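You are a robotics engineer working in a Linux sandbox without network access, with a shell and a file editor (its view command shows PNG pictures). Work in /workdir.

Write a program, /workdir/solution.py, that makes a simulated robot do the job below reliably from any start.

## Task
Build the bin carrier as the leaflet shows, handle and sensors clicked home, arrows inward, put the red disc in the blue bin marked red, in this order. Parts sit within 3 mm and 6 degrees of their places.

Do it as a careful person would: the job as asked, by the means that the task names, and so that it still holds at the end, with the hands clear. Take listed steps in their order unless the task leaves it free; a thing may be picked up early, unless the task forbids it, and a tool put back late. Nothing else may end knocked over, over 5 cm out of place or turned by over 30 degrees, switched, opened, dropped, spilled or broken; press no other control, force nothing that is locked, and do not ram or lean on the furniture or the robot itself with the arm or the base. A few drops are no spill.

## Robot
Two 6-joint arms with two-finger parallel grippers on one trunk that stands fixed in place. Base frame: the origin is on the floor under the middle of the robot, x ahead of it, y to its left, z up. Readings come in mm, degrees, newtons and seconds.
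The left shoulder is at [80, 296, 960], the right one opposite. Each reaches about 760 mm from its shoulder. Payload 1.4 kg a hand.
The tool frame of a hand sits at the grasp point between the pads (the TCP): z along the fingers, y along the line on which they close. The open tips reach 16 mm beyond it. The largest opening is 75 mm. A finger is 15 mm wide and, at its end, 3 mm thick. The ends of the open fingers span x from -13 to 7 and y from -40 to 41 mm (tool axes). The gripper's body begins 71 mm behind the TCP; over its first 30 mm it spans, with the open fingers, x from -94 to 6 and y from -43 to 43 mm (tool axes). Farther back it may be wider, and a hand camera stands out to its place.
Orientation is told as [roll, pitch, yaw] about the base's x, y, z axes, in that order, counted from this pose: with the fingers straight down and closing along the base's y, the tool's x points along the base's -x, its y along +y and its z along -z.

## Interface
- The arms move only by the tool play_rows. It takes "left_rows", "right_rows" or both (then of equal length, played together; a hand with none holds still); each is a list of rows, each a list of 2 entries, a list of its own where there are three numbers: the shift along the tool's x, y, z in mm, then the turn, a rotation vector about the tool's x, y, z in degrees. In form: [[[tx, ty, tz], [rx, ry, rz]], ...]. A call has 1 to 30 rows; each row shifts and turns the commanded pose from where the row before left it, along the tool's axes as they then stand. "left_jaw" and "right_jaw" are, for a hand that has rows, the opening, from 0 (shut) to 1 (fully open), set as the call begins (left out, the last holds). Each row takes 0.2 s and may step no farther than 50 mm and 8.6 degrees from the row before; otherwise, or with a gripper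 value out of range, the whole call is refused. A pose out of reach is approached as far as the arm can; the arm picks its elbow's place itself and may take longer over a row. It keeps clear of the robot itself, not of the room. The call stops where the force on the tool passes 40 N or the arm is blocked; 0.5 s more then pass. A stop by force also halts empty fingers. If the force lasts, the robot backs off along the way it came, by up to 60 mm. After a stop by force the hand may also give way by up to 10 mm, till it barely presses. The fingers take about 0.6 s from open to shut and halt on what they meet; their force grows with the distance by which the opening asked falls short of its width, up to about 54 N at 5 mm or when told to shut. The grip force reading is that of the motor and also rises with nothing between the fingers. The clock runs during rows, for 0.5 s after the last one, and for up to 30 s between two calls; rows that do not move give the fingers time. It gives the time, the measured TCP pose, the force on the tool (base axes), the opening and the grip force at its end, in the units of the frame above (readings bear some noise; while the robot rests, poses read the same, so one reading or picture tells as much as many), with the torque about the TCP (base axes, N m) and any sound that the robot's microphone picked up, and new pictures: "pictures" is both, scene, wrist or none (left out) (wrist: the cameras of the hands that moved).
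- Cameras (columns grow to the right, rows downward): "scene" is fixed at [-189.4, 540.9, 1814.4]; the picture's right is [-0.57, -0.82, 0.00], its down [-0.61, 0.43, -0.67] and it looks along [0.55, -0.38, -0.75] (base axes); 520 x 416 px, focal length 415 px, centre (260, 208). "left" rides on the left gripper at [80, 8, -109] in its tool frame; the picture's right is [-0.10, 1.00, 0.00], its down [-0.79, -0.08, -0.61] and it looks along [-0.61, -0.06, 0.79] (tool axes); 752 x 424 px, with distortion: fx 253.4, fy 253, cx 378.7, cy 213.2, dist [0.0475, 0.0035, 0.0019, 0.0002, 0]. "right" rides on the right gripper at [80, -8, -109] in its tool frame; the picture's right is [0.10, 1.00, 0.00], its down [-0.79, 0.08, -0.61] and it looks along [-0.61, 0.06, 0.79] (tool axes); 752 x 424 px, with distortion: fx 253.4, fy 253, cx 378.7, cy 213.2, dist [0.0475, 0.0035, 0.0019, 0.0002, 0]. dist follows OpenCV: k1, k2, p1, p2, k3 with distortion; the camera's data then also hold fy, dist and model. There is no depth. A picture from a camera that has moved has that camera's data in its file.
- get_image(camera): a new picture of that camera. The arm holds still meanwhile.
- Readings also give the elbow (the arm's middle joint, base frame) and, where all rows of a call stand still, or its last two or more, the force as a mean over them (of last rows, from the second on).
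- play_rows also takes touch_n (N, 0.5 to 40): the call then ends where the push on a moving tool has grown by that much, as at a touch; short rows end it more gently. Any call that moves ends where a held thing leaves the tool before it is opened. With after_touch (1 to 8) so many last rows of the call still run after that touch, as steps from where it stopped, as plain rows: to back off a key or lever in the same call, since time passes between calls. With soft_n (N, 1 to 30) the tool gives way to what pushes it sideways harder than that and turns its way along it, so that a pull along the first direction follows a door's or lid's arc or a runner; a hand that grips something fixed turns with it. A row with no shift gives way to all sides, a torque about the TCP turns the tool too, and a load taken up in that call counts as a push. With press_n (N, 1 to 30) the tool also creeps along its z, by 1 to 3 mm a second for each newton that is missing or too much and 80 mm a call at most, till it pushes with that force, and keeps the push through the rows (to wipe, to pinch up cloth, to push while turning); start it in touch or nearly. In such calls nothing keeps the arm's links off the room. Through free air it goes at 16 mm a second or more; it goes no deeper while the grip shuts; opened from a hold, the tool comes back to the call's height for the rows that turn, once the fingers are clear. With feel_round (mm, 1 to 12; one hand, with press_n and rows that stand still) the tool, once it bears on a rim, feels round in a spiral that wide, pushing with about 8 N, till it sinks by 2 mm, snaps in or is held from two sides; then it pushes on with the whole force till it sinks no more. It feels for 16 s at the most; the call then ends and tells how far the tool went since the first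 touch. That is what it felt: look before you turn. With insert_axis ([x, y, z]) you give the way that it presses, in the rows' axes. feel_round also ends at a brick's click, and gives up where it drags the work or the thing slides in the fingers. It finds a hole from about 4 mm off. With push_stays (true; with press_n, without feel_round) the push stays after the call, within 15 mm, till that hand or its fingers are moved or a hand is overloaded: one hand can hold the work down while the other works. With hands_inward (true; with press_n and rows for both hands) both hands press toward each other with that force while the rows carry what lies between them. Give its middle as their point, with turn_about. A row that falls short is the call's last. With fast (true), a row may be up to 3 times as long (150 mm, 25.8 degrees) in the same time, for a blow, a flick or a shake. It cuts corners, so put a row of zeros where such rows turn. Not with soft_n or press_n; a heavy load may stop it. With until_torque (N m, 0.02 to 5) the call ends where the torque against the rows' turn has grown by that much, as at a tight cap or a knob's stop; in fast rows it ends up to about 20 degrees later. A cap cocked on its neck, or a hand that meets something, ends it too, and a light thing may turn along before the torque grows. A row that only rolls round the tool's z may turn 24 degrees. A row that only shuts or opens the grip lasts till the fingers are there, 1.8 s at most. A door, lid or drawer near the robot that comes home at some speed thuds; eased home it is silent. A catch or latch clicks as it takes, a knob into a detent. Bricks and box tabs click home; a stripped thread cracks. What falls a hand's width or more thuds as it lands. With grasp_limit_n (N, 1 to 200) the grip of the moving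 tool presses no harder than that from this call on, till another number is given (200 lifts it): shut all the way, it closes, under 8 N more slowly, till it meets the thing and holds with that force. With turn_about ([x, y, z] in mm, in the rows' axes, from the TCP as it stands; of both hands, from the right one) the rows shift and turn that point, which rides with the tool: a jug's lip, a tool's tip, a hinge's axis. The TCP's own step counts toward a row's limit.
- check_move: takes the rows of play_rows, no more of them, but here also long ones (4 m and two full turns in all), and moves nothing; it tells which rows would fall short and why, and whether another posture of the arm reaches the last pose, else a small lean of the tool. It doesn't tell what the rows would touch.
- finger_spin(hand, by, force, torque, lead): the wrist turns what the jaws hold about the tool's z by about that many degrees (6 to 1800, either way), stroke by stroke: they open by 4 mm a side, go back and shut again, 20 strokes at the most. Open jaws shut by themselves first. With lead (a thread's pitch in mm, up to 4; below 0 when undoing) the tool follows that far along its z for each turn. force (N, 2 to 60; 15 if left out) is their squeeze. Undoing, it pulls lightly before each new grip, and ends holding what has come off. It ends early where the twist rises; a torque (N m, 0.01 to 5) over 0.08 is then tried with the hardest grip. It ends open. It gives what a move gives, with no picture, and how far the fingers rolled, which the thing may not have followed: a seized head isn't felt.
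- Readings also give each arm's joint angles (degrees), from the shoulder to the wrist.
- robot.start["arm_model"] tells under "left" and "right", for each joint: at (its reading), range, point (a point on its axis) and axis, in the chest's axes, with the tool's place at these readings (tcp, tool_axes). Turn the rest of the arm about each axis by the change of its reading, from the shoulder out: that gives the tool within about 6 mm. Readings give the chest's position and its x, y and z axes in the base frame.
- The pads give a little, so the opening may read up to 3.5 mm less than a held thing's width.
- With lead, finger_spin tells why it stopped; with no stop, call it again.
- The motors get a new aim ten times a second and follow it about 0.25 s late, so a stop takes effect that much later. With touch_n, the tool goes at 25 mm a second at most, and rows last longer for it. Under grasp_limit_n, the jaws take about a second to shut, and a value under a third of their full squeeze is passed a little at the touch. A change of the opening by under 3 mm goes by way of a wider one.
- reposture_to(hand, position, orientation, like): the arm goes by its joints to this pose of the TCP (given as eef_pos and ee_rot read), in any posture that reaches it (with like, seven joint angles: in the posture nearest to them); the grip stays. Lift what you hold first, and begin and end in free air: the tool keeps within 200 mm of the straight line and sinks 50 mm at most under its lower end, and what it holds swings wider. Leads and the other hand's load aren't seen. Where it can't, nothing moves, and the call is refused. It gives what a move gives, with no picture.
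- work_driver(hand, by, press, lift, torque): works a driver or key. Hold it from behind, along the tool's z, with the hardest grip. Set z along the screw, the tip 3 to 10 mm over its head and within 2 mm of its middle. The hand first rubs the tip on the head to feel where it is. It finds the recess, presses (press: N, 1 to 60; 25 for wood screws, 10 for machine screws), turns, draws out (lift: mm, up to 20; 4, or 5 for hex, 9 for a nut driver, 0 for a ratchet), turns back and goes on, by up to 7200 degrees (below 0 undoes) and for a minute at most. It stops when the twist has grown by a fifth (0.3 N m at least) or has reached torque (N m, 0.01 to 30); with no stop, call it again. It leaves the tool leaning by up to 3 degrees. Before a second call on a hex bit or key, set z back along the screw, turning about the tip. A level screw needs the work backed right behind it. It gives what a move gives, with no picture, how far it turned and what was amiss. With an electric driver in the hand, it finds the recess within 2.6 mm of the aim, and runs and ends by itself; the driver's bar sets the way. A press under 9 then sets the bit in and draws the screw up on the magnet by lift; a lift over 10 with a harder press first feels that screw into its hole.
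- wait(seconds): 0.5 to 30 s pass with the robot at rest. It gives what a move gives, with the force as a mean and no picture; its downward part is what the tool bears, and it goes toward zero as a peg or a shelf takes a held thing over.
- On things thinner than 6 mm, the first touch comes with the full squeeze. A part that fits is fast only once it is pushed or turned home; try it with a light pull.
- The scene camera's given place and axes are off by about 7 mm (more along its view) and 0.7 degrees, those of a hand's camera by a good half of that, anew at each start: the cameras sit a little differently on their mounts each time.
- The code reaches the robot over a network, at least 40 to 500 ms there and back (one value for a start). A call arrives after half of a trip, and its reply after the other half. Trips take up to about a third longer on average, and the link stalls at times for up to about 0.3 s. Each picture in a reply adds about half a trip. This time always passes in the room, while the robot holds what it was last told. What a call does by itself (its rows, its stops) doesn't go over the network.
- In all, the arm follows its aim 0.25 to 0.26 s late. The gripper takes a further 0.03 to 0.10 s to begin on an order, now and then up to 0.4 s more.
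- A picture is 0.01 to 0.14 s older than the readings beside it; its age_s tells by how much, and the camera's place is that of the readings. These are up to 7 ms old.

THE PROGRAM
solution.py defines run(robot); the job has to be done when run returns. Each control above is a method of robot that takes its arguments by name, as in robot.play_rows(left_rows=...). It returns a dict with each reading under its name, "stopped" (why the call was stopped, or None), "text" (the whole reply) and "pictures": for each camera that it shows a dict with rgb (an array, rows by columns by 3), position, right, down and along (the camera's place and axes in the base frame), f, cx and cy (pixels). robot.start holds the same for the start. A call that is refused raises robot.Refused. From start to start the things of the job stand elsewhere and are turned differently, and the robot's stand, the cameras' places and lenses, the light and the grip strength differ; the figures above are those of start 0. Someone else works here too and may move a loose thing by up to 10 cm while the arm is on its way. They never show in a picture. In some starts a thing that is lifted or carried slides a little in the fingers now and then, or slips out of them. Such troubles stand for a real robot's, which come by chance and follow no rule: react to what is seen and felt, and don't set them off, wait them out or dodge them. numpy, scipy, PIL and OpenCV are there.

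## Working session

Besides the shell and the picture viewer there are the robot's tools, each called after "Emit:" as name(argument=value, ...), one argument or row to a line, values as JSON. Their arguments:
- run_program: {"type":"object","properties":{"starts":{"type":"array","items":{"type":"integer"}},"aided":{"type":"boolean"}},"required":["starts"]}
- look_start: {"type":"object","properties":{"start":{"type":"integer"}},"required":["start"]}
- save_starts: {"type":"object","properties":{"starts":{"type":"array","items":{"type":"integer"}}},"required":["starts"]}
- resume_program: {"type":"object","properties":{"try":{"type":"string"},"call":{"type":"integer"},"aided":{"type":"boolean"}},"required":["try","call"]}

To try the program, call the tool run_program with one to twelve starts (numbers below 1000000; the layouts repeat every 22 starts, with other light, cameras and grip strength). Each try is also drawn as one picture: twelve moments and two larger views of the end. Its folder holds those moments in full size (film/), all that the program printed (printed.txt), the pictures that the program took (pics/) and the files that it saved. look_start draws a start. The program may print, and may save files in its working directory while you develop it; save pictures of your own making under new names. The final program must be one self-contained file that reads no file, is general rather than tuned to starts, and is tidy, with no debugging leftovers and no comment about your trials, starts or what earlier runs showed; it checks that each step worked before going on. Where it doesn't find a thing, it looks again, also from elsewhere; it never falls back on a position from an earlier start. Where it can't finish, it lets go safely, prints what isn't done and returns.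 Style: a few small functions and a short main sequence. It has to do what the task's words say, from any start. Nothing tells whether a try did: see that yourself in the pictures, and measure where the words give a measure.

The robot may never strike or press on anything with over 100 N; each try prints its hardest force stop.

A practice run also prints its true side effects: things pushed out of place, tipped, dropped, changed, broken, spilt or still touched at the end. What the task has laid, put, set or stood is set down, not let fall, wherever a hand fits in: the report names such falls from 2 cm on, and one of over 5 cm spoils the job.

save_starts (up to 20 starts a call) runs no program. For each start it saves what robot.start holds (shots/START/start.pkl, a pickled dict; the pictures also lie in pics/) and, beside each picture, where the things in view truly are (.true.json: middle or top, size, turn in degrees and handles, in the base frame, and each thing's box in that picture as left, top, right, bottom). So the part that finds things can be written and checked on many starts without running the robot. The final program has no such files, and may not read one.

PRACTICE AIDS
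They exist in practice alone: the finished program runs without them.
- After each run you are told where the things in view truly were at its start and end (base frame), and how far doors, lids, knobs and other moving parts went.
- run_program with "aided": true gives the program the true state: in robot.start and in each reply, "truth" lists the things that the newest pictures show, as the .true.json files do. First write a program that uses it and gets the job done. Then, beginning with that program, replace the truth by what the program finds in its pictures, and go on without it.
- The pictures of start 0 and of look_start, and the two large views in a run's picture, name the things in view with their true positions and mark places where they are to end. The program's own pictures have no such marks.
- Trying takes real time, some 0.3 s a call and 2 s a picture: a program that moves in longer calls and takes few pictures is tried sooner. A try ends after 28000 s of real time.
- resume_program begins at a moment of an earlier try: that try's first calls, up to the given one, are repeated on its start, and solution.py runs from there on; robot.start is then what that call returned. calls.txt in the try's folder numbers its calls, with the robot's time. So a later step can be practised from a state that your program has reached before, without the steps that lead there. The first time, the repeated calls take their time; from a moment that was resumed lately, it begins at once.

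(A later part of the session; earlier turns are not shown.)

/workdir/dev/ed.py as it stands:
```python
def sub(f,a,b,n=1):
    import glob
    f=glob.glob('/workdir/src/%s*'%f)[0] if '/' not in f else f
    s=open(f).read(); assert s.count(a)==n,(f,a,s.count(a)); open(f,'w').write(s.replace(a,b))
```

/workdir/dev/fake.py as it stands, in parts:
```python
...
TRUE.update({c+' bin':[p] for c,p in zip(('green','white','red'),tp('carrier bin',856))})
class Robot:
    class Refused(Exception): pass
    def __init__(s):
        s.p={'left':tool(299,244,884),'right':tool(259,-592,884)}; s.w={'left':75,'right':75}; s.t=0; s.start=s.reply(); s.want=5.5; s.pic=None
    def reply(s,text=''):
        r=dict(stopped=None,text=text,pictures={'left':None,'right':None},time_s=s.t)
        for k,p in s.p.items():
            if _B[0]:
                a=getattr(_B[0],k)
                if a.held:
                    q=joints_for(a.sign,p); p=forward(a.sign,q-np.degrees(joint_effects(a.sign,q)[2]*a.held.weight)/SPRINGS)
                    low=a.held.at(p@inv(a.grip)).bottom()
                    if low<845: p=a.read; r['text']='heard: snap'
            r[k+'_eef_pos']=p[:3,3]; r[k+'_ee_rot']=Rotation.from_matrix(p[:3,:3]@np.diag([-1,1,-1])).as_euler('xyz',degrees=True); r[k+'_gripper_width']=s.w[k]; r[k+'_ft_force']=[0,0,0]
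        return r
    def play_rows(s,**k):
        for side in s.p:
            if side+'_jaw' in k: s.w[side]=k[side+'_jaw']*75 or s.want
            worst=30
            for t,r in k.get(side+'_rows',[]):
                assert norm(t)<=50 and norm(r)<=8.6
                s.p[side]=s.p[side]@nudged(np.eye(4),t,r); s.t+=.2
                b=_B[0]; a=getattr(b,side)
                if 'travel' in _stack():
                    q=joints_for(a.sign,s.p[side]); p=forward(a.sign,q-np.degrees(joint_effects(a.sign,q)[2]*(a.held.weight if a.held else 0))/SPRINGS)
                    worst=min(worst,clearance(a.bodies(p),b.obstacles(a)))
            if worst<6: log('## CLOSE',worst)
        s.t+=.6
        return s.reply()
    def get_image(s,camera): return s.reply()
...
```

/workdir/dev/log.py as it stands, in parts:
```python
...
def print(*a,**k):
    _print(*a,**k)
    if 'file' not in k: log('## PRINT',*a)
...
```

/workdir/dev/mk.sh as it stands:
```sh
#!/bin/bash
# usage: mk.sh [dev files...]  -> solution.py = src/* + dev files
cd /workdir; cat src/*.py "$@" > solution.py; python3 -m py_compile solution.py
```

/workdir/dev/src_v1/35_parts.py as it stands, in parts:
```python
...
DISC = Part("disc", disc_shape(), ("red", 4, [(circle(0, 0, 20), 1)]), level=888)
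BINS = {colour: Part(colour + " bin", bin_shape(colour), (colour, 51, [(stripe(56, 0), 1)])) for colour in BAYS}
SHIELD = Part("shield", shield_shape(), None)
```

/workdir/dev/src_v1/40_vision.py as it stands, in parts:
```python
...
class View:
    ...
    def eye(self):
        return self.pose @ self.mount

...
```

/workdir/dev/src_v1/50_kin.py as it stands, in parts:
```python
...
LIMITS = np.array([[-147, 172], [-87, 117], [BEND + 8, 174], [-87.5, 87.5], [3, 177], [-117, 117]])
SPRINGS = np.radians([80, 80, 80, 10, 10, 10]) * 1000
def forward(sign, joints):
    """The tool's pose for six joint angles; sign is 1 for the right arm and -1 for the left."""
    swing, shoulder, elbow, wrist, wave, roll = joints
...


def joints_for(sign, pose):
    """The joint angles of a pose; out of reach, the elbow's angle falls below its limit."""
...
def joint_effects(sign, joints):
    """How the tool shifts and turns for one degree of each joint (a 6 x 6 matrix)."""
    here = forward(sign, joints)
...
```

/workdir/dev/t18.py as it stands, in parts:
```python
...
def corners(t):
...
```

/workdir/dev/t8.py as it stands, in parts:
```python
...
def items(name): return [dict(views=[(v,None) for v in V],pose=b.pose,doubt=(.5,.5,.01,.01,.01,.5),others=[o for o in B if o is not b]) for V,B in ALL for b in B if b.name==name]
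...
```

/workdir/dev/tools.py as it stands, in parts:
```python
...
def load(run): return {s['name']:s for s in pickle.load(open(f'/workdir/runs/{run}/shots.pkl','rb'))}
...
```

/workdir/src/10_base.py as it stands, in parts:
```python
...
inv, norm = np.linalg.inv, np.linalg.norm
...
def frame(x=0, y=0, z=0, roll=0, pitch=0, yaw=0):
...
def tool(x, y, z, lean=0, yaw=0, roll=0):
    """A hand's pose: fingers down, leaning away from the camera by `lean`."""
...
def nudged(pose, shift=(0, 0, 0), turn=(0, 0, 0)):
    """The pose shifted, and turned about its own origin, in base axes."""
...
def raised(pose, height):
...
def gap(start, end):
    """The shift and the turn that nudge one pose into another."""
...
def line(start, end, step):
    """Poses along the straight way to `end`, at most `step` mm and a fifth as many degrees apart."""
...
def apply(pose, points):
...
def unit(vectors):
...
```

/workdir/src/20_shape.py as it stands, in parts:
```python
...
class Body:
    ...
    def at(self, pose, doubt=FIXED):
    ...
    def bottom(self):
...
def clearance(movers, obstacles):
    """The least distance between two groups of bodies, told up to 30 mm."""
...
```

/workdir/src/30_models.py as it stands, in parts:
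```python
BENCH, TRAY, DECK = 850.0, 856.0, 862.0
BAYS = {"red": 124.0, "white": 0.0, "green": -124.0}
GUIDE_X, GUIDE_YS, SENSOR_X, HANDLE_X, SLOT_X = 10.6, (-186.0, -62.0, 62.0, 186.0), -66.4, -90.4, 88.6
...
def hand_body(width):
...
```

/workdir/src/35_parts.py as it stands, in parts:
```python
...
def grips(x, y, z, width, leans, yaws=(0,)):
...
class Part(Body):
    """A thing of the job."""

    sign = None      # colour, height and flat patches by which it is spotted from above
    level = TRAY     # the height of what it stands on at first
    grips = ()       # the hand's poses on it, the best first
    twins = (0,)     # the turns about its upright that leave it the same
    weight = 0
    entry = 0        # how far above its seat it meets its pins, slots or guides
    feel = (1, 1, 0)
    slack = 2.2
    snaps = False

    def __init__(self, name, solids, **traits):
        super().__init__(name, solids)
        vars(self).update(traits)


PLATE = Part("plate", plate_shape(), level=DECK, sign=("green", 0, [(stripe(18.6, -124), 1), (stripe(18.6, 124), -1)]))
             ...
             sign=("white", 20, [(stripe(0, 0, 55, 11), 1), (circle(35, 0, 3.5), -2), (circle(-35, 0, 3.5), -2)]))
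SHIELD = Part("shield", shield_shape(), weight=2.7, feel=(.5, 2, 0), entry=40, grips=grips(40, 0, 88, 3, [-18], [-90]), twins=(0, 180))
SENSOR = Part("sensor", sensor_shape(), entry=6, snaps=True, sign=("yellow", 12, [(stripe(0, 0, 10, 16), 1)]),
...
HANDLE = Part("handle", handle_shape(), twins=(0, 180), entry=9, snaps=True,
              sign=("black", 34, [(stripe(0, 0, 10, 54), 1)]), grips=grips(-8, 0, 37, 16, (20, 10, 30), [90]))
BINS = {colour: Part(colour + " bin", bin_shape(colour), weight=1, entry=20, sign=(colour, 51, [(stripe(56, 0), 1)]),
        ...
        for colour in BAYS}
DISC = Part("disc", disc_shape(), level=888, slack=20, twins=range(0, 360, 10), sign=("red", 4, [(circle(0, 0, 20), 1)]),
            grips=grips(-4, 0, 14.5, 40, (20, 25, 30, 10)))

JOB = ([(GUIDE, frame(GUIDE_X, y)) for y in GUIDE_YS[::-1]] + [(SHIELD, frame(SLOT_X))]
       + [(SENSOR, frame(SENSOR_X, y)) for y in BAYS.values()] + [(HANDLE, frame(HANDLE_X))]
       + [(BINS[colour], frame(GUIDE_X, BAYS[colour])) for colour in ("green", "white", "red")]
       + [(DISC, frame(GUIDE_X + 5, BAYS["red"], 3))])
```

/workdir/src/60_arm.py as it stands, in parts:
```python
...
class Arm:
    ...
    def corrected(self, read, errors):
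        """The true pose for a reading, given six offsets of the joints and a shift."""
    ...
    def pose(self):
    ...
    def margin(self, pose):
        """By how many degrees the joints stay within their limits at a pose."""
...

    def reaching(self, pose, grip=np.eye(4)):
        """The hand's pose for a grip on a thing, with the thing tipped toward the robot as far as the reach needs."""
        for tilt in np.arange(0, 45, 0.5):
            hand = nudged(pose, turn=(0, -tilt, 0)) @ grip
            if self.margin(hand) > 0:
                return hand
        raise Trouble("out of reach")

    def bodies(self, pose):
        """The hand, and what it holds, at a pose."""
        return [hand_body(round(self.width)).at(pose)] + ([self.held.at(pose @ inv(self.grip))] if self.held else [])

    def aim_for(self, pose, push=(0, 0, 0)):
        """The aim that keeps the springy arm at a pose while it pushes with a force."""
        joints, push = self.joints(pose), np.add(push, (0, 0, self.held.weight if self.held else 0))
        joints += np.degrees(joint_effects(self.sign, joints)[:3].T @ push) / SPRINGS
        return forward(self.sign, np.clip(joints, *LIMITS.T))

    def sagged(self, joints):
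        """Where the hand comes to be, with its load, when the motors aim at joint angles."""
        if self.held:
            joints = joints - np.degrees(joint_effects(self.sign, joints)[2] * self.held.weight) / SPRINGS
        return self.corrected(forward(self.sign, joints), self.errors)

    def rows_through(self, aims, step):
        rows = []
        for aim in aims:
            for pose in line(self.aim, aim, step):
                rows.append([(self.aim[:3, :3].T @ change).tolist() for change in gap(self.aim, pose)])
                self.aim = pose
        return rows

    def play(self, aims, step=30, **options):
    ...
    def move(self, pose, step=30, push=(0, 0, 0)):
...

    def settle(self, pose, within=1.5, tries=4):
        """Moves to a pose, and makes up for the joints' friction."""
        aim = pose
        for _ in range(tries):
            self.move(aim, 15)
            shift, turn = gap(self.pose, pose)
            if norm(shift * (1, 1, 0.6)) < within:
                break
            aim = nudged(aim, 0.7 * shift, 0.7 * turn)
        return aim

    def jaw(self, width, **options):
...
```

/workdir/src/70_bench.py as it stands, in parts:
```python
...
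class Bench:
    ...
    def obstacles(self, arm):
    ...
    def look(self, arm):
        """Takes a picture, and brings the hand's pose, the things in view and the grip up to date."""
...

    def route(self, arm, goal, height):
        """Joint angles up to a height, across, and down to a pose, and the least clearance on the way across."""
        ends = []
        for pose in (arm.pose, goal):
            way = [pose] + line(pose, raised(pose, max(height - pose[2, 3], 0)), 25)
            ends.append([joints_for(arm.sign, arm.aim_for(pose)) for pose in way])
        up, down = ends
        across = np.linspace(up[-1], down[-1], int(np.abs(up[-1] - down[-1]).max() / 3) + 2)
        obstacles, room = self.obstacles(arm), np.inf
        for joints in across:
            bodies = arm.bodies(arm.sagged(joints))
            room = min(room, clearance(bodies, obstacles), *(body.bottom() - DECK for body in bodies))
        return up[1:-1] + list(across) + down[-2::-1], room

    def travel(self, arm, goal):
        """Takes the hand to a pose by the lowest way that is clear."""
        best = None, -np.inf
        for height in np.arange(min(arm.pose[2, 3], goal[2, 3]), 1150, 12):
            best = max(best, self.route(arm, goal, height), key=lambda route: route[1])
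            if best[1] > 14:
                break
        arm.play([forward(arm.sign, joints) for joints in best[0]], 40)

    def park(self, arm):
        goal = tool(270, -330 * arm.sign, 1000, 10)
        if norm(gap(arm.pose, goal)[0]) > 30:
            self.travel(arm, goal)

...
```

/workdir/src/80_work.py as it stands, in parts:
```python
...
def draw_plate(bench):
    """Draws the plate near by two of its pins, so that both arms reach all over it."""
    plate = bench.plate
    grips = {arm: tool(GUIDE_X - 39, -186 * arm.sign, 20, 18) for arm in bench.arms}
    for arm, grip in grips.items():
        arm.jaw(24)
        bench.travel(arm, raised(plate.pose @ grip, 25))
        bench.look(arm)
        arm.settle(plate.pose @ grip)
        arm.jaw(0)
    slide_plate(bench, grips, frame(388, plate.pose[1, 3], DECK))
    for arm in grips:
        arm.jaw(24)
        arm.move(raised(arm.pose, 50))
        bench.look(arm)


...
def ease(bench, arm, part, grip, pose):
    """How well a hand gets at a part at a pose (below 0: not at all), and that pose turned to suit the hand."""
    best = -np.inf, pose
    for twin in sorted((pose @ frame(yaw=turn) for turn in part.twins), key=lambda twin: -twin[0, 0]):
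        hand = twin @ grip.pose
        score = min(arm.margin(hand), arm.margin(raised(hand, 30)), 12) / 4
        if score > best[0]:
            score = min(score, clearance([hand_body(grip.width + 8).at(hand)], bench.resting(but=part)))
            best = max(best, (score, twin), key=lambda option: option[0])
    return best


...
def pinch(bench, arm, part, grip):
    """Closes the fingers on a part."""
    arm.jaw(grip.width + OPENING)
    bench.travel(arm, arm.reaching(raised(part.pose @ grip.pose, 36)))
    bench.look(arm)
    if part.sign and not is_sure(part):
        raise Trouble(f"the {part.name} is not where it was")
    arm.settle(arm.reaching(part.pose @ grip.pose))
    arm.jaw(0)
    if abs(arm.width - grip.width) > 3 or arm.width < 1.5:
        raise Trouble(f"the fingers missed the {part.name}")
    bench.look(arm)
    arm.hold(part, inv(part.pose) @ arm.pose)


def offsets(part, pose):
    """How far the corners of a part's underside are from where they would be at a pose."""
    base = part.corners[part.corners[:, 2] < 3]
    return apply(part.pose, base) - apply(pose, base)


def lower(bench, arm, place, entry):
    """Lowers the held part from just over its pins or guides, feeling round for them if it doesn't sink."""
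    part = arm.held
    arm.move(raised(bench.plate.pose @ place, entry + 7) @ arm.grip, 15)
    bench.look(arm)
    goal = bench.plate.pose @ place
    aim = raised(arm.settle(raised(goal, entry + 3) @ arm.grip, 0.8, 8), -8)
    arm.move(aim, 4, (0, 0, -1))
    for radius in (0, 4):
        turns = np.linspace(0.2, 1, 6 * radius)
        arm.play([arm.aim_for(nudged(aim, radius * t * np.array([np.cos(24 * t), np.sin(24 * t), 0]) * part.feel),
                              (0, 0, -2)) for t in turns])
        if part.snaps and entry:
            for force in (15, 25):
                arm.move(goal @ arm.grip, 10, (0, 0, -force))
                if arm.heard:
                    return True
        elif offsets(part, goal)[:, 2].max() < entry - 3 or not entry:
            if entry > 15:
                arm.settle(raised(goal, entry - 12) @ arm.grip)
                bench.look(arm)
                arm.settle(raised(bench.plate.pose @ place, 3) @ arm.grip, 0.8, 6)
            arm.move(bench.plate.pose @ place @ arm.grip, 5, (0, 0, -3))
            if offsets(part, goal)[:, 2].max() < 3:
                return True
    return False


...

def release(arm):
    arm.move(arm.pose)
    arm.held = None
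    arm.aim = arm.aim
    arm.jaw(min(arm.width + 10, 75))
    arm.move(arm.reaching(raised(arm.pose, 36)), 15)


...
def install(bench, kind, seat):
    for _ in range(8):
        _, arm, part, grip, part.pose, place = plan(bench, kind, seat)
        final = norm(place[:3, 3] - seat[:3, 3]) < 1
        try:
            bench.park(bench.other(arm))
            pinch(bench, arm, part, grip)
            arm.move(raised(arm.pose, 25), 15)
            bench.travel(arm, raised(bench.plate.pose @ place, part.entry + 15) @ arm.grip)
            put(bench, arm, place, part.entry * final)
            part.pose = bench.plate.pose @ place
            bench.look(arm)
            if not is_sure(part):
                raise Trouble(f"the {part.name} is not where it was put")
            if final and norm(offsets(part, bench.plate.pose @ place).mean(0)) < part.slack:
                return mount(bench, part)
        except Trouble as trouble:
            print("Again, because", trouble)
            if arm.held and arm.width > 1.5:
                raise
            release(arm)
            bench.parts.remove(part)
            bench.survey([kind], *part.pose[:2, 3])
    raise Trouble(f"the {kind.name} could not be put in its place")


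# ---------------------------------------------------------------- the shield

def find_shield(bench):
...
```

```bash
cd /workdir && cat > dev/t19.py <<'E'
import glob
for f in sorted(glob.glob('/workdir/src/*.py')): exec(compile(open(f).read(),f,'exec'))
np.set_printoptions(precision=1, suppress=True, linewidth=200)
print(SHIELD.grips[0].pose)
for px,py in [(385,-26),(398,-26),(398,-12),(410,-12),(398,0)]:
  for off in (30,40,50,60):
    g=frame(yaw=-90)@tool(off,0,88,-18)
    print(px,py,off,[joints_for(-1,frame(px+88.6,py,862+h,yaw=180)@g)[[2,3,5]] for h in (0,43,55)])
import pickle
m=pickle.load(open('shots/0/start.pkl','rb'))['arm_model']['left']
print([(j.get('name'),j['range']) for j in m['joints']] if 'joints' in m else m)
E
python3 dev/t19.py
```

```text
[[ -0.    1.   -0.    0. ]
 [  1.    0.    0.3 -40. ]
 [  0.3   0.   -1.   88. ]
 [  0.    0.    0.    1. ]]
385 -26 30 [array([ 58.4,  71. , 117.2]), array([ 44.6,  82.6, 117.2]), array([ 38.9,  86.6, 117.2])]
385 -26 40 [array([ 60.4,  70.5, 116.1]), array([ 47.2,  81.7, 116.1]), array([ 42.1,  85.6, 116.1])]
385 -26 50 [array([ 62.2,  70.1, 114.9]), array([ 49.6,  81.1, 114.9]), array([ 44.8,  84.8, 114.9])]
385 -26 60 [array([ 63.9,  69.8, 113.7]), array([ 51.7,  80.6, 113.7]), array([ 47.1,  84.1, 113.7])]
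398 -26 30 [array([ 51.6,  74.1, 116.5]), array([ 34.1,  87.4, 116.5]), array([ 24.1,  93.7, 116.5])]
398 -26 40 [array([ 53.9,  73.4, 115.4]), array([ 37.9,  86. , 115.4]), array([ 30.3,  91.1, 115.4])]
398 -26 50 [array([ 55.9,  72.9, 114.2]), array([ 41. ,  85. , 114.2]), array([ 34.5,  89.5, 114.2])]
398 -26 60 [array([ 57.8,  72.5, 113. ]), array([ 43.6,  84.2, 113. ]), array([ 37.8,  88.4, 113. ])]
398 -12 30 [array([ 54.7,  73.2, 114.9]), array([ 39.2,  85.6, 114.9]), array([ 32.1,  90.4, 114.9])]
398 -12 40 [array([ 56.7,  72.7, 113.8]), array([ 42.1,  84.6, 113.8]), array([ 35.9,  89. , 113.8])]
398 -12 50 [array([ 58.5,  72.3, 112.6]), array([ 44.6,  83.9, 112.6]), array([ 38.9,  88. , 112.6])]
398 -12 60 [array([ 60.1,  72. , 111.3]), array([ 46.7,  83.3, 111.3]), array([ 41.5,  87.2, 111.3])]
410 -12 30 [array([ 47.7,  76.4, 114.3]), array([ 25.9,  91.9, 114.3]), array([ 12.4, 100.7, 114.3])]
410 -12 40 [array([ 50. ,  75.8, 113.2]), array([ 31. ,  89.8, 113.2]), array([ 13.7,  99.9, 113.2])]
410 -12 50 [array([ 52. ,  75.2, 112. ]), array([ 34.8,  88.4, 112. ]), array([ 25.3,  94.4, 112. ])]
410 -12 60 [array([ 53.8,  74.8, 110.8]), array([ 37.8,  87.4, 110.8]), array([ 30.1,  92.5, 110.8])]
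398 0 30 [array([ 57.1,  72.6, 113.5]), array([ 42.6,  84.5, 113.5]), array([ 36.5,  88.8, 113.5])]
398 0 40 [array([ 58.8,  72.3, 112.3]), array([ 45. ,  83.8, 112.3]), array([ 39.5,  87.8, 112.3])]
398 0 50 [array([ 60.4,  72. , 111.1]), array([ 47.1,  83.2, 111.1]), array([ 42. ,  87.1, 111.1])]
398 0 60 [array([ 61.8,  71.8, 109.9]), array([ 49. ,  82.8, 109.9]), array([ 44.1,  86.5, 109.9])]
{'at': [11.0, 7.91, 0.0, 118.56, 53.64, 89.68, 10.98], 'range': [[-148.0, 173.0], [-88.0, 118.0], [0.0, 0.0], [2.0, 175.0], [-88.0, 88.0], [2.0, 178.0], [-118.0, 118.0]], 'point': [[60.0, 300.0, -40.9], [79.6, 296.2, 0.0], [79.6, 296.2, 0.0], [115.3, 289.2, 261.5], [343.7, 244.8, 164.1], [382.4, 237.4, 90.1], [343.5, 244.7, 54.8]], 'axis': [[0.0, 0.0, -1.0], [0.1908, 0.9816, 0.0], [0.0, 0.0, 0.0], [0.1908, 0.9816, 0.0], [0.1908, 0.9816, 0.0], [0.9816, -0.1908, -0.0017], [0.0028, 0.0052, 1.0]], 'slides': [False, False, False, False, False, False, False], 'tcp': [299.1, 244.0, -76.0], 'tool_axes': [[-1.0, 0.0003, 0.0028], [0.0002, 1.0, -0.0052], [-0.0028, -0.0052, -1.0]]}
```

```bash
cd /workdir && cat > dev/t19.py <<'E'
import glob
for f in sorted(glob.glob('/workdir/src/*.py')): exec(compile(open(f).read(),f,'exec'))
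np.set_printoptions(precision=1, suppress=True, linewidth=200)
for L in (0,5,10,18,25,32):
  z=100+6-71*np.cos(np.radians(L))+94*np.sin(np.radians(L))
  for off in (40,70,100):
    g=frame(yaw=-90)@tool(off,0,z,-L)
    def m(p): return ((joints_for(-1,p)[:,None]-LIMITS)*(1,-1)).min()
    src=[max(x for x in range(400,620) if m(frame(x,430,856+h)@g)>0) for h in (0,15,30)]
    print(L,round(z),off,[joints_for(-1,frame(398+88.6,-20,862+h,yaw=180)@g)[[2,3,5]] for h in (43,55)],src,joints_for(-1,frame(src[0],430,856)@g)[[2,3,5]])
E
python3 dev/t19.py; grep -h '^20 <' runs/*/log.txt; grep -h errors runs/*/printed.txt | head
```

```text
0 35 40 [array([ 13.6, 101.6, 118.9]), array([ 11.3, 105.1, 118.9])] [559, 551, 541] [ 30.7  87.1 -95.2]
0 35 70 [array([ 38.6,  89.4, 115.7]), array([ 32.3,  93.9, 115.7])] [561, 552, 543] [ 30.5  87.3 -91.8]
0 35 100 [array([ 48.1,  85.1, 112.4]), array([ 43.8,  88.6, 112.4])] [561, 552, 543] [ 30.5  87.2 -88.4]
5 43 40 [array([ 32.3,  90.5, 117.5]), array([ 22. ,  97. , 117.5])] [559, 550, 540] [ 30.8  87.2 -93.6]
5 43 70 [array([ 44.2,  85.3, 114.2]), array([ 39.1,  89.1, 114.2])] [559, 550, 540] [ 31.6  87.2 -90.2]
5 43 100 [array([ 51.7,  82.4, 110.8]), array([ 47.6,  85.7, 110.8])] [557, 548, 538] [ 32.7  87.  -86.7]
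10 52 40 [array([ 39.9,  85.3, 116.3]), array([ 33.7,  89.6, 116.3])] [558, 549, 539] [ 31.6  87.2 -92. ]
10 52 70 [array([ 48.6,  82. , 112.9]), array([ 44.2,  85.5, 112.9])] [556, 547, 536] [ 33.3  87.  -88.5]
10 52 100 [array([ 54.6,  80. , 109.4]), array([ 50.8,  83.2, 109.4])] [553, 543, 532] [ 34.   87.3 -85. ]
18 68 40 [array([ 48.2,  79. , 114.7]), array([ 43.6,  82.6, 114.7])] [555, 545, 534] [ 33.3  87.3 -89.6]
18 68 70 [array([ 54.2,  77.5, 111.1]), array([ 50.3,  80.8, 111.1])] [550, 540, 529] [ 36.   87.1 -85.9]
18 68 100 [array([ 58.5,  76.9, 107.3]), array([ 54.9,  80. , 107.3])] [543, 533, 520] [ 38.6  87.1 -82.1]
25 81 40 [array([ 53.8,  74.4, 113.7]), array([ 49.8,  77.7, 113.7])] [551, 541, 529] [ 35.4  87.5 -87.4]
25 81 70 [array([ 58.1,  74.2, 109.9]), array([ 54.5,  77.3, 109.9])] [543, 532, 519] [ 39.1  87.3 -83.4]
25 81 100 [array([ 61.2,  74.7, 105.8]), array([ 57.8,  77.7, 105.8])] [533, 520, 506] [ 42.4  87.5 -79.4]
32 96 40 [array([ 58.4,  70.2, 113.1]), array([ 54.8,  73.3, 113.1])] [545, 534, 521] [ 38.7  87.4 -85.1]
32 96 70 [array([ 61.6,  71.1, 109. ]), array([ 58.2,  74.1, 109. ])] [533, 521, 506] [ 43.9  87.2 -80.7]
32 96 100 [array([ 63.6,  72.6, 104.6]), array([ 60.3,  75.6, 104.6])] [518, 504, 487] [ 48.8  87.3 -76.2]
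20 <522.5 -18.3 860.0 0.0 0.0 2.9> [0.1 0.2 0.1 2.2 1.1 0.1 0.4 0.1 -1.7] [0.1 0.2 0.0 1.3 -0.3 0.3 -0.4 -0.1 -2.0]
20 <522.7 -18.5 860.0 0.0 0.0 3.1> [-0.1 0.1 0.1 2.3 1.2 -0.1 0.4 0.8 -2.5] [-0.1 0.1 0.1 1.2 -0.3 0.4 -0.4 -0.8 -2.1]
20 <451.9 -26.0 862.0 0.0 0.0 3.8> [0.3 0.1 0.0 1.6 4.2 0.6 -1.7 2.4 0.1] [0.2 0.3 0.1 1.2 -0.6 0.3 1.7 -2.4 0.8]
20 <518.9 -6.5 862.0 0.0 0.0 -1.9> [0.2 0.1 0.1 1.3 1.3 -2.1 0.4 2.2 1.0] [0.2 0.2 0.0 1.0 1.3 0.2 -0.4 -2.2 0.8]
```

```bash
cd /workdir && python3 - <<'E'
exec(open('dev/ed.py').read())
sub('35','grips(40, 0, 88, 3, [-18], [-90])','grips(70, 0, 62, 3, [-15], [-90])')
sub('35','''        vars(self).update(traits)
''','''        vars(self).update(traits)
        self.base = self.corners[self.corners[:, 2] < 3]
''')
sub('35','(SHIELD, frame(SLOT_X))','(SHIELD, frame(SLOT_X, yaw=180))')
s=open('src/60_arm.py').read()
a=s.index('    def aim_for'); b=s.index('    def rows_through')
s=s[:a]+'''    def aim_for(self, pose, push=(0, 0, 0)):
        """The aim that keeps the springy arm at a pose while it bears its load and pushes with a force."""
        joints, wrench = np.clip(self.joints(pose), *LIMITS.T), np.r_[push, 0.0, 0, 0]
        if self.held:
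            lever = apply(pose @ inv(self.grip), self.held.middle) - pose[:3, 3]
            wrench += self.held.weight * np.r_[0, 0, 1, np.radians(np.cross(lever, (0, 0, 1)))]
        joints += np.degrees(wrench @ joint_effects(self.sign, joints)) / SPRINGS
        return forward(self.sign, np.clip(joints, *LIMITS.T))

'''+s[b:]
a=s.index('    def settle'); b=s.index('    def jaw')
s=s[:a]+'''    def settle(self, pose, within=1.3, tries=5):
        """Moves to a pose, and makes up for the joints' friction."""
        aim, points = pose, apply(inv(self.grip), self.held.base) if self.held else [(0, 0, 10)]
        for count in range(tries):
            aim = nudged(aim, *np.multiply(gap(self.pose, pose), 0.7 if count else 0))
            self.move(aim, 15)
            misses = (apply(self.pose, points) - apply(pose, points)) * (1, 1, 0.5)
            if norm(misses, axis=1).max() < within * (1 + count / 6):
                break
        return aim

'''+s[b:]
open('src/60_arm.py','w').write(s)
s=open('src/70_bench.py').read()
a=s.index('    def route'); b=s.index('    def travel')
s=s[:a]+'''    def route(self, arm, goal, height):
        """Poses up to a height, across, and down to a goal, and the least clearance on the way across."""
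        up, down = ([pose] + line(pose, raised(pose, max(height - pose[2, 3], 0)), 25) for pose in (arm.pose, goal))
        start, end = (np.clip(arm.joints(way[-1]), *LIMITS.T) for way in (up, down))
        across = [nudged(arm.corrected(forward(arm.sign, joints), arm.errors), *arm.local)
                  for joints in np.linspace(start, end, int(np.abs(end - start).max() / 4) + 2)]
        room = min(min(clearance(bodies, self.obstacles(arm)), *(body.bottom() - DECK for body in bodies))
                   for bodies in map(arm.bodies, across))
        return up[1:-1] + across + down[-2::-1], room

'''+s[b:]
s=s.replace('arm.play([forward(arm.sign, joints) for joints in best[0]], 40)','arm.play([arm.aim_for(pose) for pose in best[0]], 40)')
open('src/70_bench.py','w').write(s)
sub('80','''raised(part.pose @ grip.pose, 36)))
''','''raised(part.pose @ grip.pose, 2 * part.middle[2] - grip.pose[2, 3] + 32)))
''')
sub('80','''    arm.held = None
    arm.aim = arm.aim
    arm.jaw(min(arm.width + 10, 75))
    arm.move(arm.reaching(raised(arm.pose, 36)), 15)
''','''    top = 2 * arm.held.middle[2] - arm.grip[2, 3] if arm.held else 10
    arm.held = None
    arm.play([arm.aim_for(arm.pose)])
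    arm.jaw(min(arm.width + 12, 75))
    arm.move(arm.reaching(raised(arm.pose, top + 32)), 15)
''')
sub('80','''def release(arm):
    arm.move(arm.pose)
''','''def release(arm):
''')
s=open('dev/fake.py').read()
s=s.replace("q=joints_for(a.sign,p); p=forward(a.sign,q-np.degrees(joint_effects(a.sign,q)[2]*a.held.weight)/SPRINGS)","p=sag(a,p)")
s=s.replace("q=joints_for(a.sign,s.p[side]); p=forward(a.sign,q-np.degrees(joint_effects(a.sign,q)[2]*(a.held.weight if a.held else 0))/SPRINGS)","p=sag(a,s.p[side])")
s=s.replace("class Robot:","def sag(a,p): return forward(a.sign,2*joints_for(a.sign,p)-joints_for(a.sign,a.aim_for(p)))\nclass Robot:")
open('dev/fake.py','w').write(s)
E
python3 dev/fake.py 6; grep '##' /tmp/fake/log.txt | grep -v 'FOUND\|MOUNT' | cut -c1-220
```

```text
time 407.59999999999195 calls 251 cpu 13.086189483
22 ## PLAN t=35 cpu=2 2.0 right guide [<-7.0 0.0 21.0 0.0 -15.0 0.0> 22] <392.0 -278.0 856.0 0.0 0.0 0.0> <10.6 0.0 0.0 0.0 0.0 0.0>
36 ## PLAN t=54 cpu=2 3.0 left guide [<-7.0 0.0 21.0 0.0 -15.0 0.0> 22] <408.6 -19.0 862.0 0.0 0.0 0.0> <10.6 186.0 0.0 0.0 0.0 0.0>
50 ## PLAN t=76 cpu=3 3.0 right guide [<-7.0 0.0 21.0 0.0 -15.0 0.0> 22] <391.0 -330.0 856.0 0.0 0.0 0.0> <10.6 62.0 0.0 0.0 0.0 0.0>
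64 ## PLAN t=96 cpu=3 3.0 right guide [<-7.0 0.0 21.0 0.0 -15.0 0.0> 22] <391.0 -382.0 856.0 0.0 0.0 0.0> <10.6 -62.0 0.0 0.0 0.0 0.0>
77 ## PLAN t=116 cpu=4 3.0 right guide [<-7.0 0.0 21.0 0.0 -15.0 0.0> 22] <391.0 -434.0 856.0 0.0 0.0 0.0> <10.6 -186.0 0.0 0.0 0.0 0.0>
90 ## SHIELD
93 ## CLOSE 5.2
105 ## CLOSE -0.8
118 ## PLAN t=180 cpu=6 3.0 right sensor [<-5.0 0.0 21.0 0.0 -20.0 0.0> 30] <391.0 -491.0 856.0 0.0 0.0 0.0> <-66.4 124.0 0.0 0.0 0.0 0.0>
134 ## PLAN t=211 cpu=7 3.0 right sensor [<-5.0 0.0 21.0 0.0 -10.0 0.0> 30] <437.0 -491.0 856.0 0.0 0.0 0.0> <-66.4 0.0 0.0 0.0 0.0 0.0>
148 ## PLAN t=235 cpu=8 3.0 right sensor [<-5.0 0.0 21.0 0.0 -10.0 0.0> 30] <345.0 -491.0 856.0 0.0 0.0 0.0> <-66.4 -124.0 0.0 0.0 0.0 0.0>
161 ## PLAN t=256 cpu=8 2.4 right handle [<-0.0 -8.0 37.0 0.0 -20.0 90.0> 16] <391.0 -611.0 856.0 0.0 0.0 -90.0> <-90.4 0.0 0.0 0.0 0.0 0.0>
175 ## PLAN t=280 cpu=9 3.0 left green bin [<-10.0 47.5 70.0 0.0 -30.0 0.0> 10] <435.0 276.0 856.0 0.0 0.0 1.0> <10.6 -124.0 0.0 0.0 0.0 0.0>
182 ## CLOSE -4.5
191 ## PLAN t=306 cpu=10 3.0 left white bin [<-10.0 47.5 70.0 0.0 -20.0 0.0> 10] <432.0 413.0 856.0 0.0 0.0 1.0> <10.6 0.0 0.0 0.0 0.0 0.0>
193 ## CLOSE 0.2
206 ## PLAN t=330 cpu=10 3.0 left red bin [<-10.0 47.5 70.0 0.0 -20.0 0.0> 10] <429.0 550.0 856.0 0.0 0.0 1.0> <10.6 124.0 0.0 0.0 0.0 0.0>
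221 ## PLAN t=354 cpu=11 -1.4 right disc [<-4.0 0.0 14.5 0.0 -25.0 0.0> 40] <391.0 -555.0 888.0 0.0 0.0 -0.0> <15.6 124.0 3.0 0.0 0.0 90.0>
228 ## CLOSE -0.5
229 ## CLOSE -2.8
237 ## CLOSE -5.0
```

```bash
cd /workdir && cat > dev/t19.py <<'E'
import glob
for f in sorted(glob.glob('/workdir/src/*.py')): exec(compile(open(f).read(),f,'exec'))
np.set_printoptions(precision=1, suppress=True, linewidth=200)
P=frame(400,-5,862)
obs=[BINS[c].at(P@frame(10.6,y)) for c,y in BAYS.items()]+[SHIELD.at(P@frame(88.6))]
def m(s,p): return ((joints_for(s,p)[:,None]-LIMITS)*(1,-1)).min()
for x in (-5,5,20):
  for lean in (5,10,15,20,25,30,35):
    out=[]
    for yaw in (0,10,20):
        h=P@frame(10.6+x,124,3,yaw=yaw)@tool(-4,0,14.5,lean)
        out.append('%5.1f %5.1f | %5.1f %5.1f %5.1f'%(clearance([hand_body(40).at(h)],obs),clearance([hand_body(46).at(h)],obs),m(1,h),m(1,raised(h,30)),m(1,nudged(h,(-30,0,60)))))
    print(x,lean,'   ||  '.join(out))
E
python3 dev/t19.py; python3 dev/v.py 11.9:80r:430,160,322,240,2.4 11.9:22r:280,230,322,194,2.4
```

```text
-5 5  -7.6  -7.0 | -28.1 -32.7 -30.3   ||   -7.5  -7.7 | -29.2 -33.8 -30.6   ||   -8.8  -8.8 | -30.1 -34.7 -31.3
-5 10  -5.8  -5.6 | -22.0 -26.7 -23.9   ||   -6.6  -7.6 | -21.9 -26.5 -23.8   ||   -7.2  -8.0 | -21.8 -26.4 -23.7
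-5 15  -0.9  -3.6 | -16.1 -20.7 -18.5   ||   -3.9  -5.9 | -14.7 -19.4 -17.1   ||   -5.6  -7.3 | -13.7 -18.3 -16.0
-5 20  -0.8  -3.8 | -10.2 -14.8 -13.1   ||   -3.7  -6.6 |  -2.0 -12.3 -10.5   ||   -6.6  -7.5 |   8.4 -10.2  -8.4
-5 25  -1.4  -4.4 |  12.3  -9.0  -2.6   ||   -5.4  -7.1 |  21.1   9.7  13.6   ||   -7.6  -9.2 |  26.6  17.7  20.8
-5 30  -1.8  -4.4 |  24.8  15.4  16.1   ||   -5.7  -8.2 |  32.8  25.6  25.0   ||   -8.7  -9.4 |  38.3  32.0  31.4
-5 35  -1.9  -4.9 |  33.8  26.9  24.0   ||   -7.2  -9.1 |  41.9  36.2  33.5   ||   -8.6  -9.2 |  47.7  42.5  40.6
5 5 -11.6 -11.6 | -31.2 -35.8 -32.8   ||  -13.0 -13.0 | -32.3 -36.8 -33.3   ||  -13.2 -13.2 | -33.1 -37.7 -34.1
5 10  -6.7  -5.9 | -24.9 -29.6 -26.6   ||   -6.7  -7.2 | -24.8 -29.4 -26.4   ||   -6.7  -7.9 | -24.7 -29.3 -26.3
5 15  -3.9  -3.9 | -18.8 -23.4 -20.9   ||   -3.7  -6.2 | -17.4 -22.1 -19.6   ||   -5.9  -7.8 | -16.4 -21.0 -18.5
5 20  -1.4  -3.7 | -12.7 -17.3 -15.4   ||   -4.7  -6.4 | -10.2 -14.8 -12.8   ||   -5.9  -8.9 |  -8.2 -12.8 -10.7
5 25  -1.6  -4.3 |   3.7 -11.3  -9.8   ||   -5.9  -7.9 |  15.7  -1.5   6.9   ||   -7.4  -8.8 |  22.1  11.5  16.0
5 30  -1.7  -4.3 |  20.5   9.2  12.5   ||   -6.3  -8.2 |  29.3  21.4  23.7   ||   -8.0  -9.0 |  35.1  28.4  30.4
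5 35  -2.5  -4.7 |  30.7  23.3  23.2   ||   -6.9  -9.2 |  39.2  33.2  32.9   ||   -7.9  -8.9 |  45.1  39.8  40.0
20 5 -13.9 -13.9 | -36.0 -40.5 -36.7   ||  -14.3 -14.3 | -37.0 -41.6 -37.6   ||  -14.5 -14.5 | -37.9 -42.5 -38.5
20 10  -7.7  -7.7 | -29.4 -34.0 -30.7   ||   -8.6  -8.6 | -29.3 -33.9 -30.5   ||   -9.0  -9.0 | -29.2 -33.8 -30.4
20 15  -7.7  -7.4 | -23.0 -27.6 -24.8   ||   -7.3  -7.1 | -21.7 -26.3 -23.4   ||   -6.6  -7.4 | -20.6 -25.2 -22.3
20 20  -4.8  -4.8 | -16.7 -21.3 -18.9   ||   -6.7  -6.9 | -14.2 -18.7 -16.4   ||   -7.2  -7.7 | -12.2 -16.8 -14.3
20 25  -5.0  -5.3 | -10.5 -15.0 -13.1   ||   -5.7  -7.1 |   3.5 -11.3  -9.4   ||   -7.1  -8.7 |  13.5  -8.4   5.6
20 30  -1.9  -4.5 |  12.3  -8.8   0.3   ||   -6.1  -7.1 |  23.2  13.4  17.3   ||   -7.9  -9.4 |  29.7  22.0  25.2
20 35  -2.5  -4.8 |  25.3  16.5  19.0   ||   -7.1  -9.1 |  34.7  28.1  30.2   ||   -9.0  -9.1 |  40.9  35.2  37.3
```

View /workdir/pics/a.png

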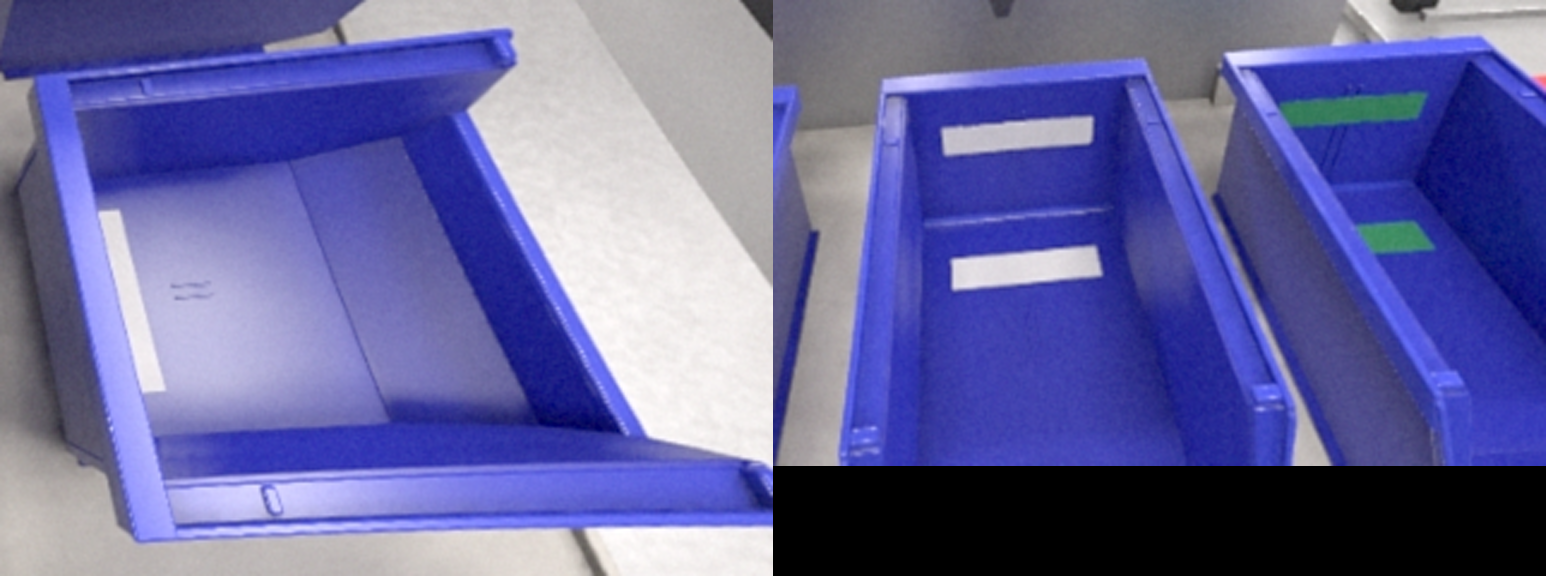

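```bash
cd /workdir && python3 - <<'E'
exec(open('dev/ed.py').read())
s=open('src/60_arm.py').read()
a=s.index('    def reaching'); b=s.index('    def bodies')
s=s[:a]+'''    def reaching(self, pose, grip=np.eye(4)):
        """The hand's pose for a grip on a thing, with the thing tipped toward the shoulder as far as the reach needs."""
        axis = unit(np.cross(pose[:3, 3] - (60, -300 * self.sign, 0), (0, 0, 1)))
        hands = (nudged(pose, turn=axis * tilt) @ grip for tilt in range(50))
        return next((hand for hand in hands if self.margin(hand) > 0), pose @ grip)

'''+s[b:]
open('src/60_arm.py','w').write(s)
s=open('src/70_bench.py').read()
a=s.index('    def route'); b=s.index('    def park')
s=s[:a]+'''    def room(self, arm, poses):
        """The least distance that the hand and its load keep from everything else along some poses."""
        return min((min(clearance(bodies, self.obstacles(arm)), *(body.bottom() - DECK for body in bodies))
                    for bodies in map(arm.bodies, poses)), default=30)

    def route(self, arm, goal, height, slant):
        """Poses up to a height, across, and down to a goal, and how much room they lack."""
        legs = []
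        for pose in (arm.pose, goal):
            top = nudged(pose, np.multiply((-slant, 0, 1), max(height - pose[2, 3], 0)))
            legs.append([arm.reaching(pose) for pose in line(pose, top, 25)])
        start, end = (np.clip(arm.joints(leg[-1]), *LIMITS.T) for leg in legs)
        across = [nudged(arm.corrected(forward(arm.sign, joints), arm.errors), *arm.local)
                  for joints in np.linspace(start, end, int(np.abs(end - start).max() / 4) + 2)]
        lack = max(14 - self.room(arm, across[1:-1]), 0) + max(7 - self.room(arm, legs[0] + legs[1]), 0)
        return legs[0] + across[1:-1] + legs[1][::-1] + [goal], lack

    def travel(self, arm, goal):
        """Takes the hand to a pose by the lowest way that is clear."""
        best = None, np.inf
        for height, slant in itertools.product(np.arange(min(arm.pose[2, 3], goal[2, 3]), 1130, 15), (0, 0.6)):
            way, lack = self.route(arm, goal, height, slant)
            if lack < best[1] - 1:
                best = way, lack
            if best[1] <= 1:
                break
        arm.play([arm.aim_for(pose) for pose in best[0]], 40)

'''+s[b:]
open('src/70_bench.py','w').write(s)
sub('35','grips=grips(-4, 0, 14.5, 40, (20, 25, 30, 10)))','grips=grips(0, 0, 15.3, 40, [-15]), opening=4)')
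sub('35','frame(GUIDE_X + 5, BAYS["red"], 3)','frame(GUIDE_X - 4, BAYS["red"], 18, pitch=-42)')
sub('35','''    slack = 2.2
''','''    slack = 2.2
    opening = 12
''')
sub('80','hand_body(grip.width + 8)','hand_body(grip.width + part.opening)')
sub('80','''    arm.held = None
    arm.play([arm.aim_for(arm.pose)])
    arm.jaw(min(arm.width + 12, 75))
''','''    part, arm.held = arm.held, None
    arm.play([arm.aim_for(arm.pose)])
    arm.jaw(min(arm.width + (part or Part).opening, 75))
    if part and part.name == "disc":
        arm.jaw(20)
''')
sub('80','''            arm.move(bench.plate.pose @ place @ arm.grip, 5, (0, 0, -3))
''','''            arm.move(bench.plate.pose @ place @ arm.grip, 5, (0, 0, -3 - part.weight))
''')
sub('80','''            put(bench, arm, place, part.entry * final)
''','''            if kind is DISC and final:
                return lay_disc(bench, arm, place)
            put(bench, arm, place, part.entry * final)
''')
sub('35','level=888, slack=20,','level=888, entry=25,')
sub('80','''# ---------------------------------------------------------------- the shield
''','''def lay_disc(bench, arm, place):
    for height in (22, 0):
        bench.look(arm)
        arm.settle(raised(bench.plate.pose @ place, height) @ arm.grip)
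    bench.look(arm)
    release(arm)
    bench.look(arm)


# ---------------------------------------------------------------- the shield
''')
sub('80','''    base = part.corners[part.corners[:, 2] < 3]
    return apply(part.pose, base) - apply(pose, base)
''','''    return apply(part.pose, part.base) - apply(pose, part.base)
''')
E
for s in 6 8; do python3 dev/fake.py $s; grep '##' /tmp/fake/log.txt | grep -v 'FOUND\|MOUNT' | cut -c1-220 | tail -n +6; done
```

```text
time 409.19999999999175 calls 250 cpu 15.030254069
90 ## SHIELD
118 ## PLAN t=180 cpu=7 3.0 right sensor [<-5.0 0.0 21.0 0.0 -20.0 0.0> 30] <391.0 -491.0 856.0 0.0 0.0 0.0> <-66.4 124.0 0.0 0.0 0.0 0.0>
134 ## PLAN t=211 cpu=8 3.0 right sensor [<-5.0 0.0 21.0 0.0 -10.0 0.0> 30] <437.0 -491.0 856.0 0.0 0.0 0.0> <-66.4 0.0 0.0 0.0 0.0 0.0>
148 ## PLAN t=235 cpu=9 3.0 right sensor [<-5.0 0.0 21.0 0.0 -10.0 0.0> 30] <345.0 -491.0 856.0 0.0 0.0 0.0> <-66.4 -124.0 0.0 0.0 0.0 0.0>
161 ## PLAN t=256 cpu=9 3.0 right handle [<-0.0 -8.0 37.0 0.0 -30.0 90.0> 16] <391.0 -611.0 856.0 0.0 0.0 -90.0> <-90.4 0.0 0.0 0.0 0.0 0.0>
175 ## PLAN t=280 cpu=10 3.0 left green bin [<-10.0 47.5 70.0 0.0 -30.0 0.0> 10] <435.0 276.0 856.0 0.0 0.0 1.0> <10.6 -124.0 0.0 0.0 0.0 0.0>
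191 ## PLAN t=305 cpu=11 3.0 left white bin [<-10.0 47.5 70.0 0.0 -20.0 0.0> 10] <432.0 413.0 856.0 0.0 0.0 1.0> <10.6 0.0 0.0 0.0 0.0 0.0>
206 ## PLAN t=329 cpu=12 3.0 left red bin [<-10.0 47.5 70.0 0.0 -20.0 0.0> 10] <429.0 550.0 856.0 0.0 0.0 1.0> <10.6 124.0 0.0 0.0 0.0 0.0>
221 ## PLAN t=353 cpu=13 -1.3 right disc [<0.0 0.0 15.3 0.0 15.0 0.0> 40] <391.0 -555.0 888.0 0.0 0.0 60.0> <6.6 124.0 18.0 0.0 -42.0 0.0>
time 415.39999999999173 calls 254 cpu 18.575861097
90 ## SHIELD
118 ## PLAN t=181 cpu=6 3.0 right sensor [<-5.0 0.0 21.0 0.0 -20.0 0.0> 30] <415.0 -480.0 856.0 0.0 0.0 2.0> <-66.4 124.0 0.0 0.0 0.0 0.0>
134 ## PLAN t=211 cpu=7 3.0 right sensor [<-5.0 0.0 21.0 0.0 -10.0 0.0> 30] <461.0 -478.0 856.0 0.0 0.0 2.0> <-66.4 0.0 0.0 0.0 0.0 0.0>
148 ## PLAN t=236 cpu=9 3.0 right sensor [<-5.0 0.0 21.0 0.0 -10.0 0.0> 30] <369.0 -482.0 856.0 0.0 0.0 2.0> <-66.4 -124.0 0.0 0.0 0.0 0.0>
161 ## PLAN t=257 cpu=10 3.0 right handle [<-0.0 -8.0 37.0 0.0 -30.0 90.0> 16] <420.0 -600.0 856.0 0.0 0.0 -88.0> <-90.4 0.0 0.0 0.0 0.0 0.0>
175 ## PLAN t=282 cpu=11 3.0 left green bin [<-10.0 47.5 70.0 0.0 -30.0 0.0> 10] <434.0 292.0 856.0 0.0 0.0 3.0> <10.6 -124.0 0.0 0.0 0.0 0.0>
191 ## PLAN t=308 cpu=12 3.0 left white bin [<-10.0 47.5 70.0 0.0 -20.0 0.0> 10] <426.0 429.0 856.0 0.0 0.0 3.0> <10.6 0.0 0.0 0.0 0.0 0.0>
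206 ## PLAN t=332 cpu=14 3.0 left red bin [<-10.0 47.5 70.0 0.0 -20.0 0.0> 10] <418.0 566.0 856.0 0.0 0.0 3.0> <10.6 124.0 0.0 0.0 0.0 0.0>
221 ## PLAN t=356 cpu=16 -2.3 right disc [<0.0 0.0 15.3 0.0 15.0 0.0> 40] <418.0 -544.0 888.0 0.0 0.0 62.0> <6.6 124.0 18.0 0.0 -42.0 0.0>
229 ## CLOSE -4.5
```

```bash
cd /workdir && python3 - <<'E'
exec(open('dev/ed.py').read())
sub('35','grips(-8, 0, 37, 16','grips(-8, 0, 39, 16')
sub('35','level=888, entry=25,','level=888, entry=35,')
sub('80','frame(388, plate.pose[1, 3], DECK)','frame(388, np.clip(plate.pose[1, 3], -20, -8), DECK)')
E
dev/mk.sh dev/log.py
```

```text
(no output)
```

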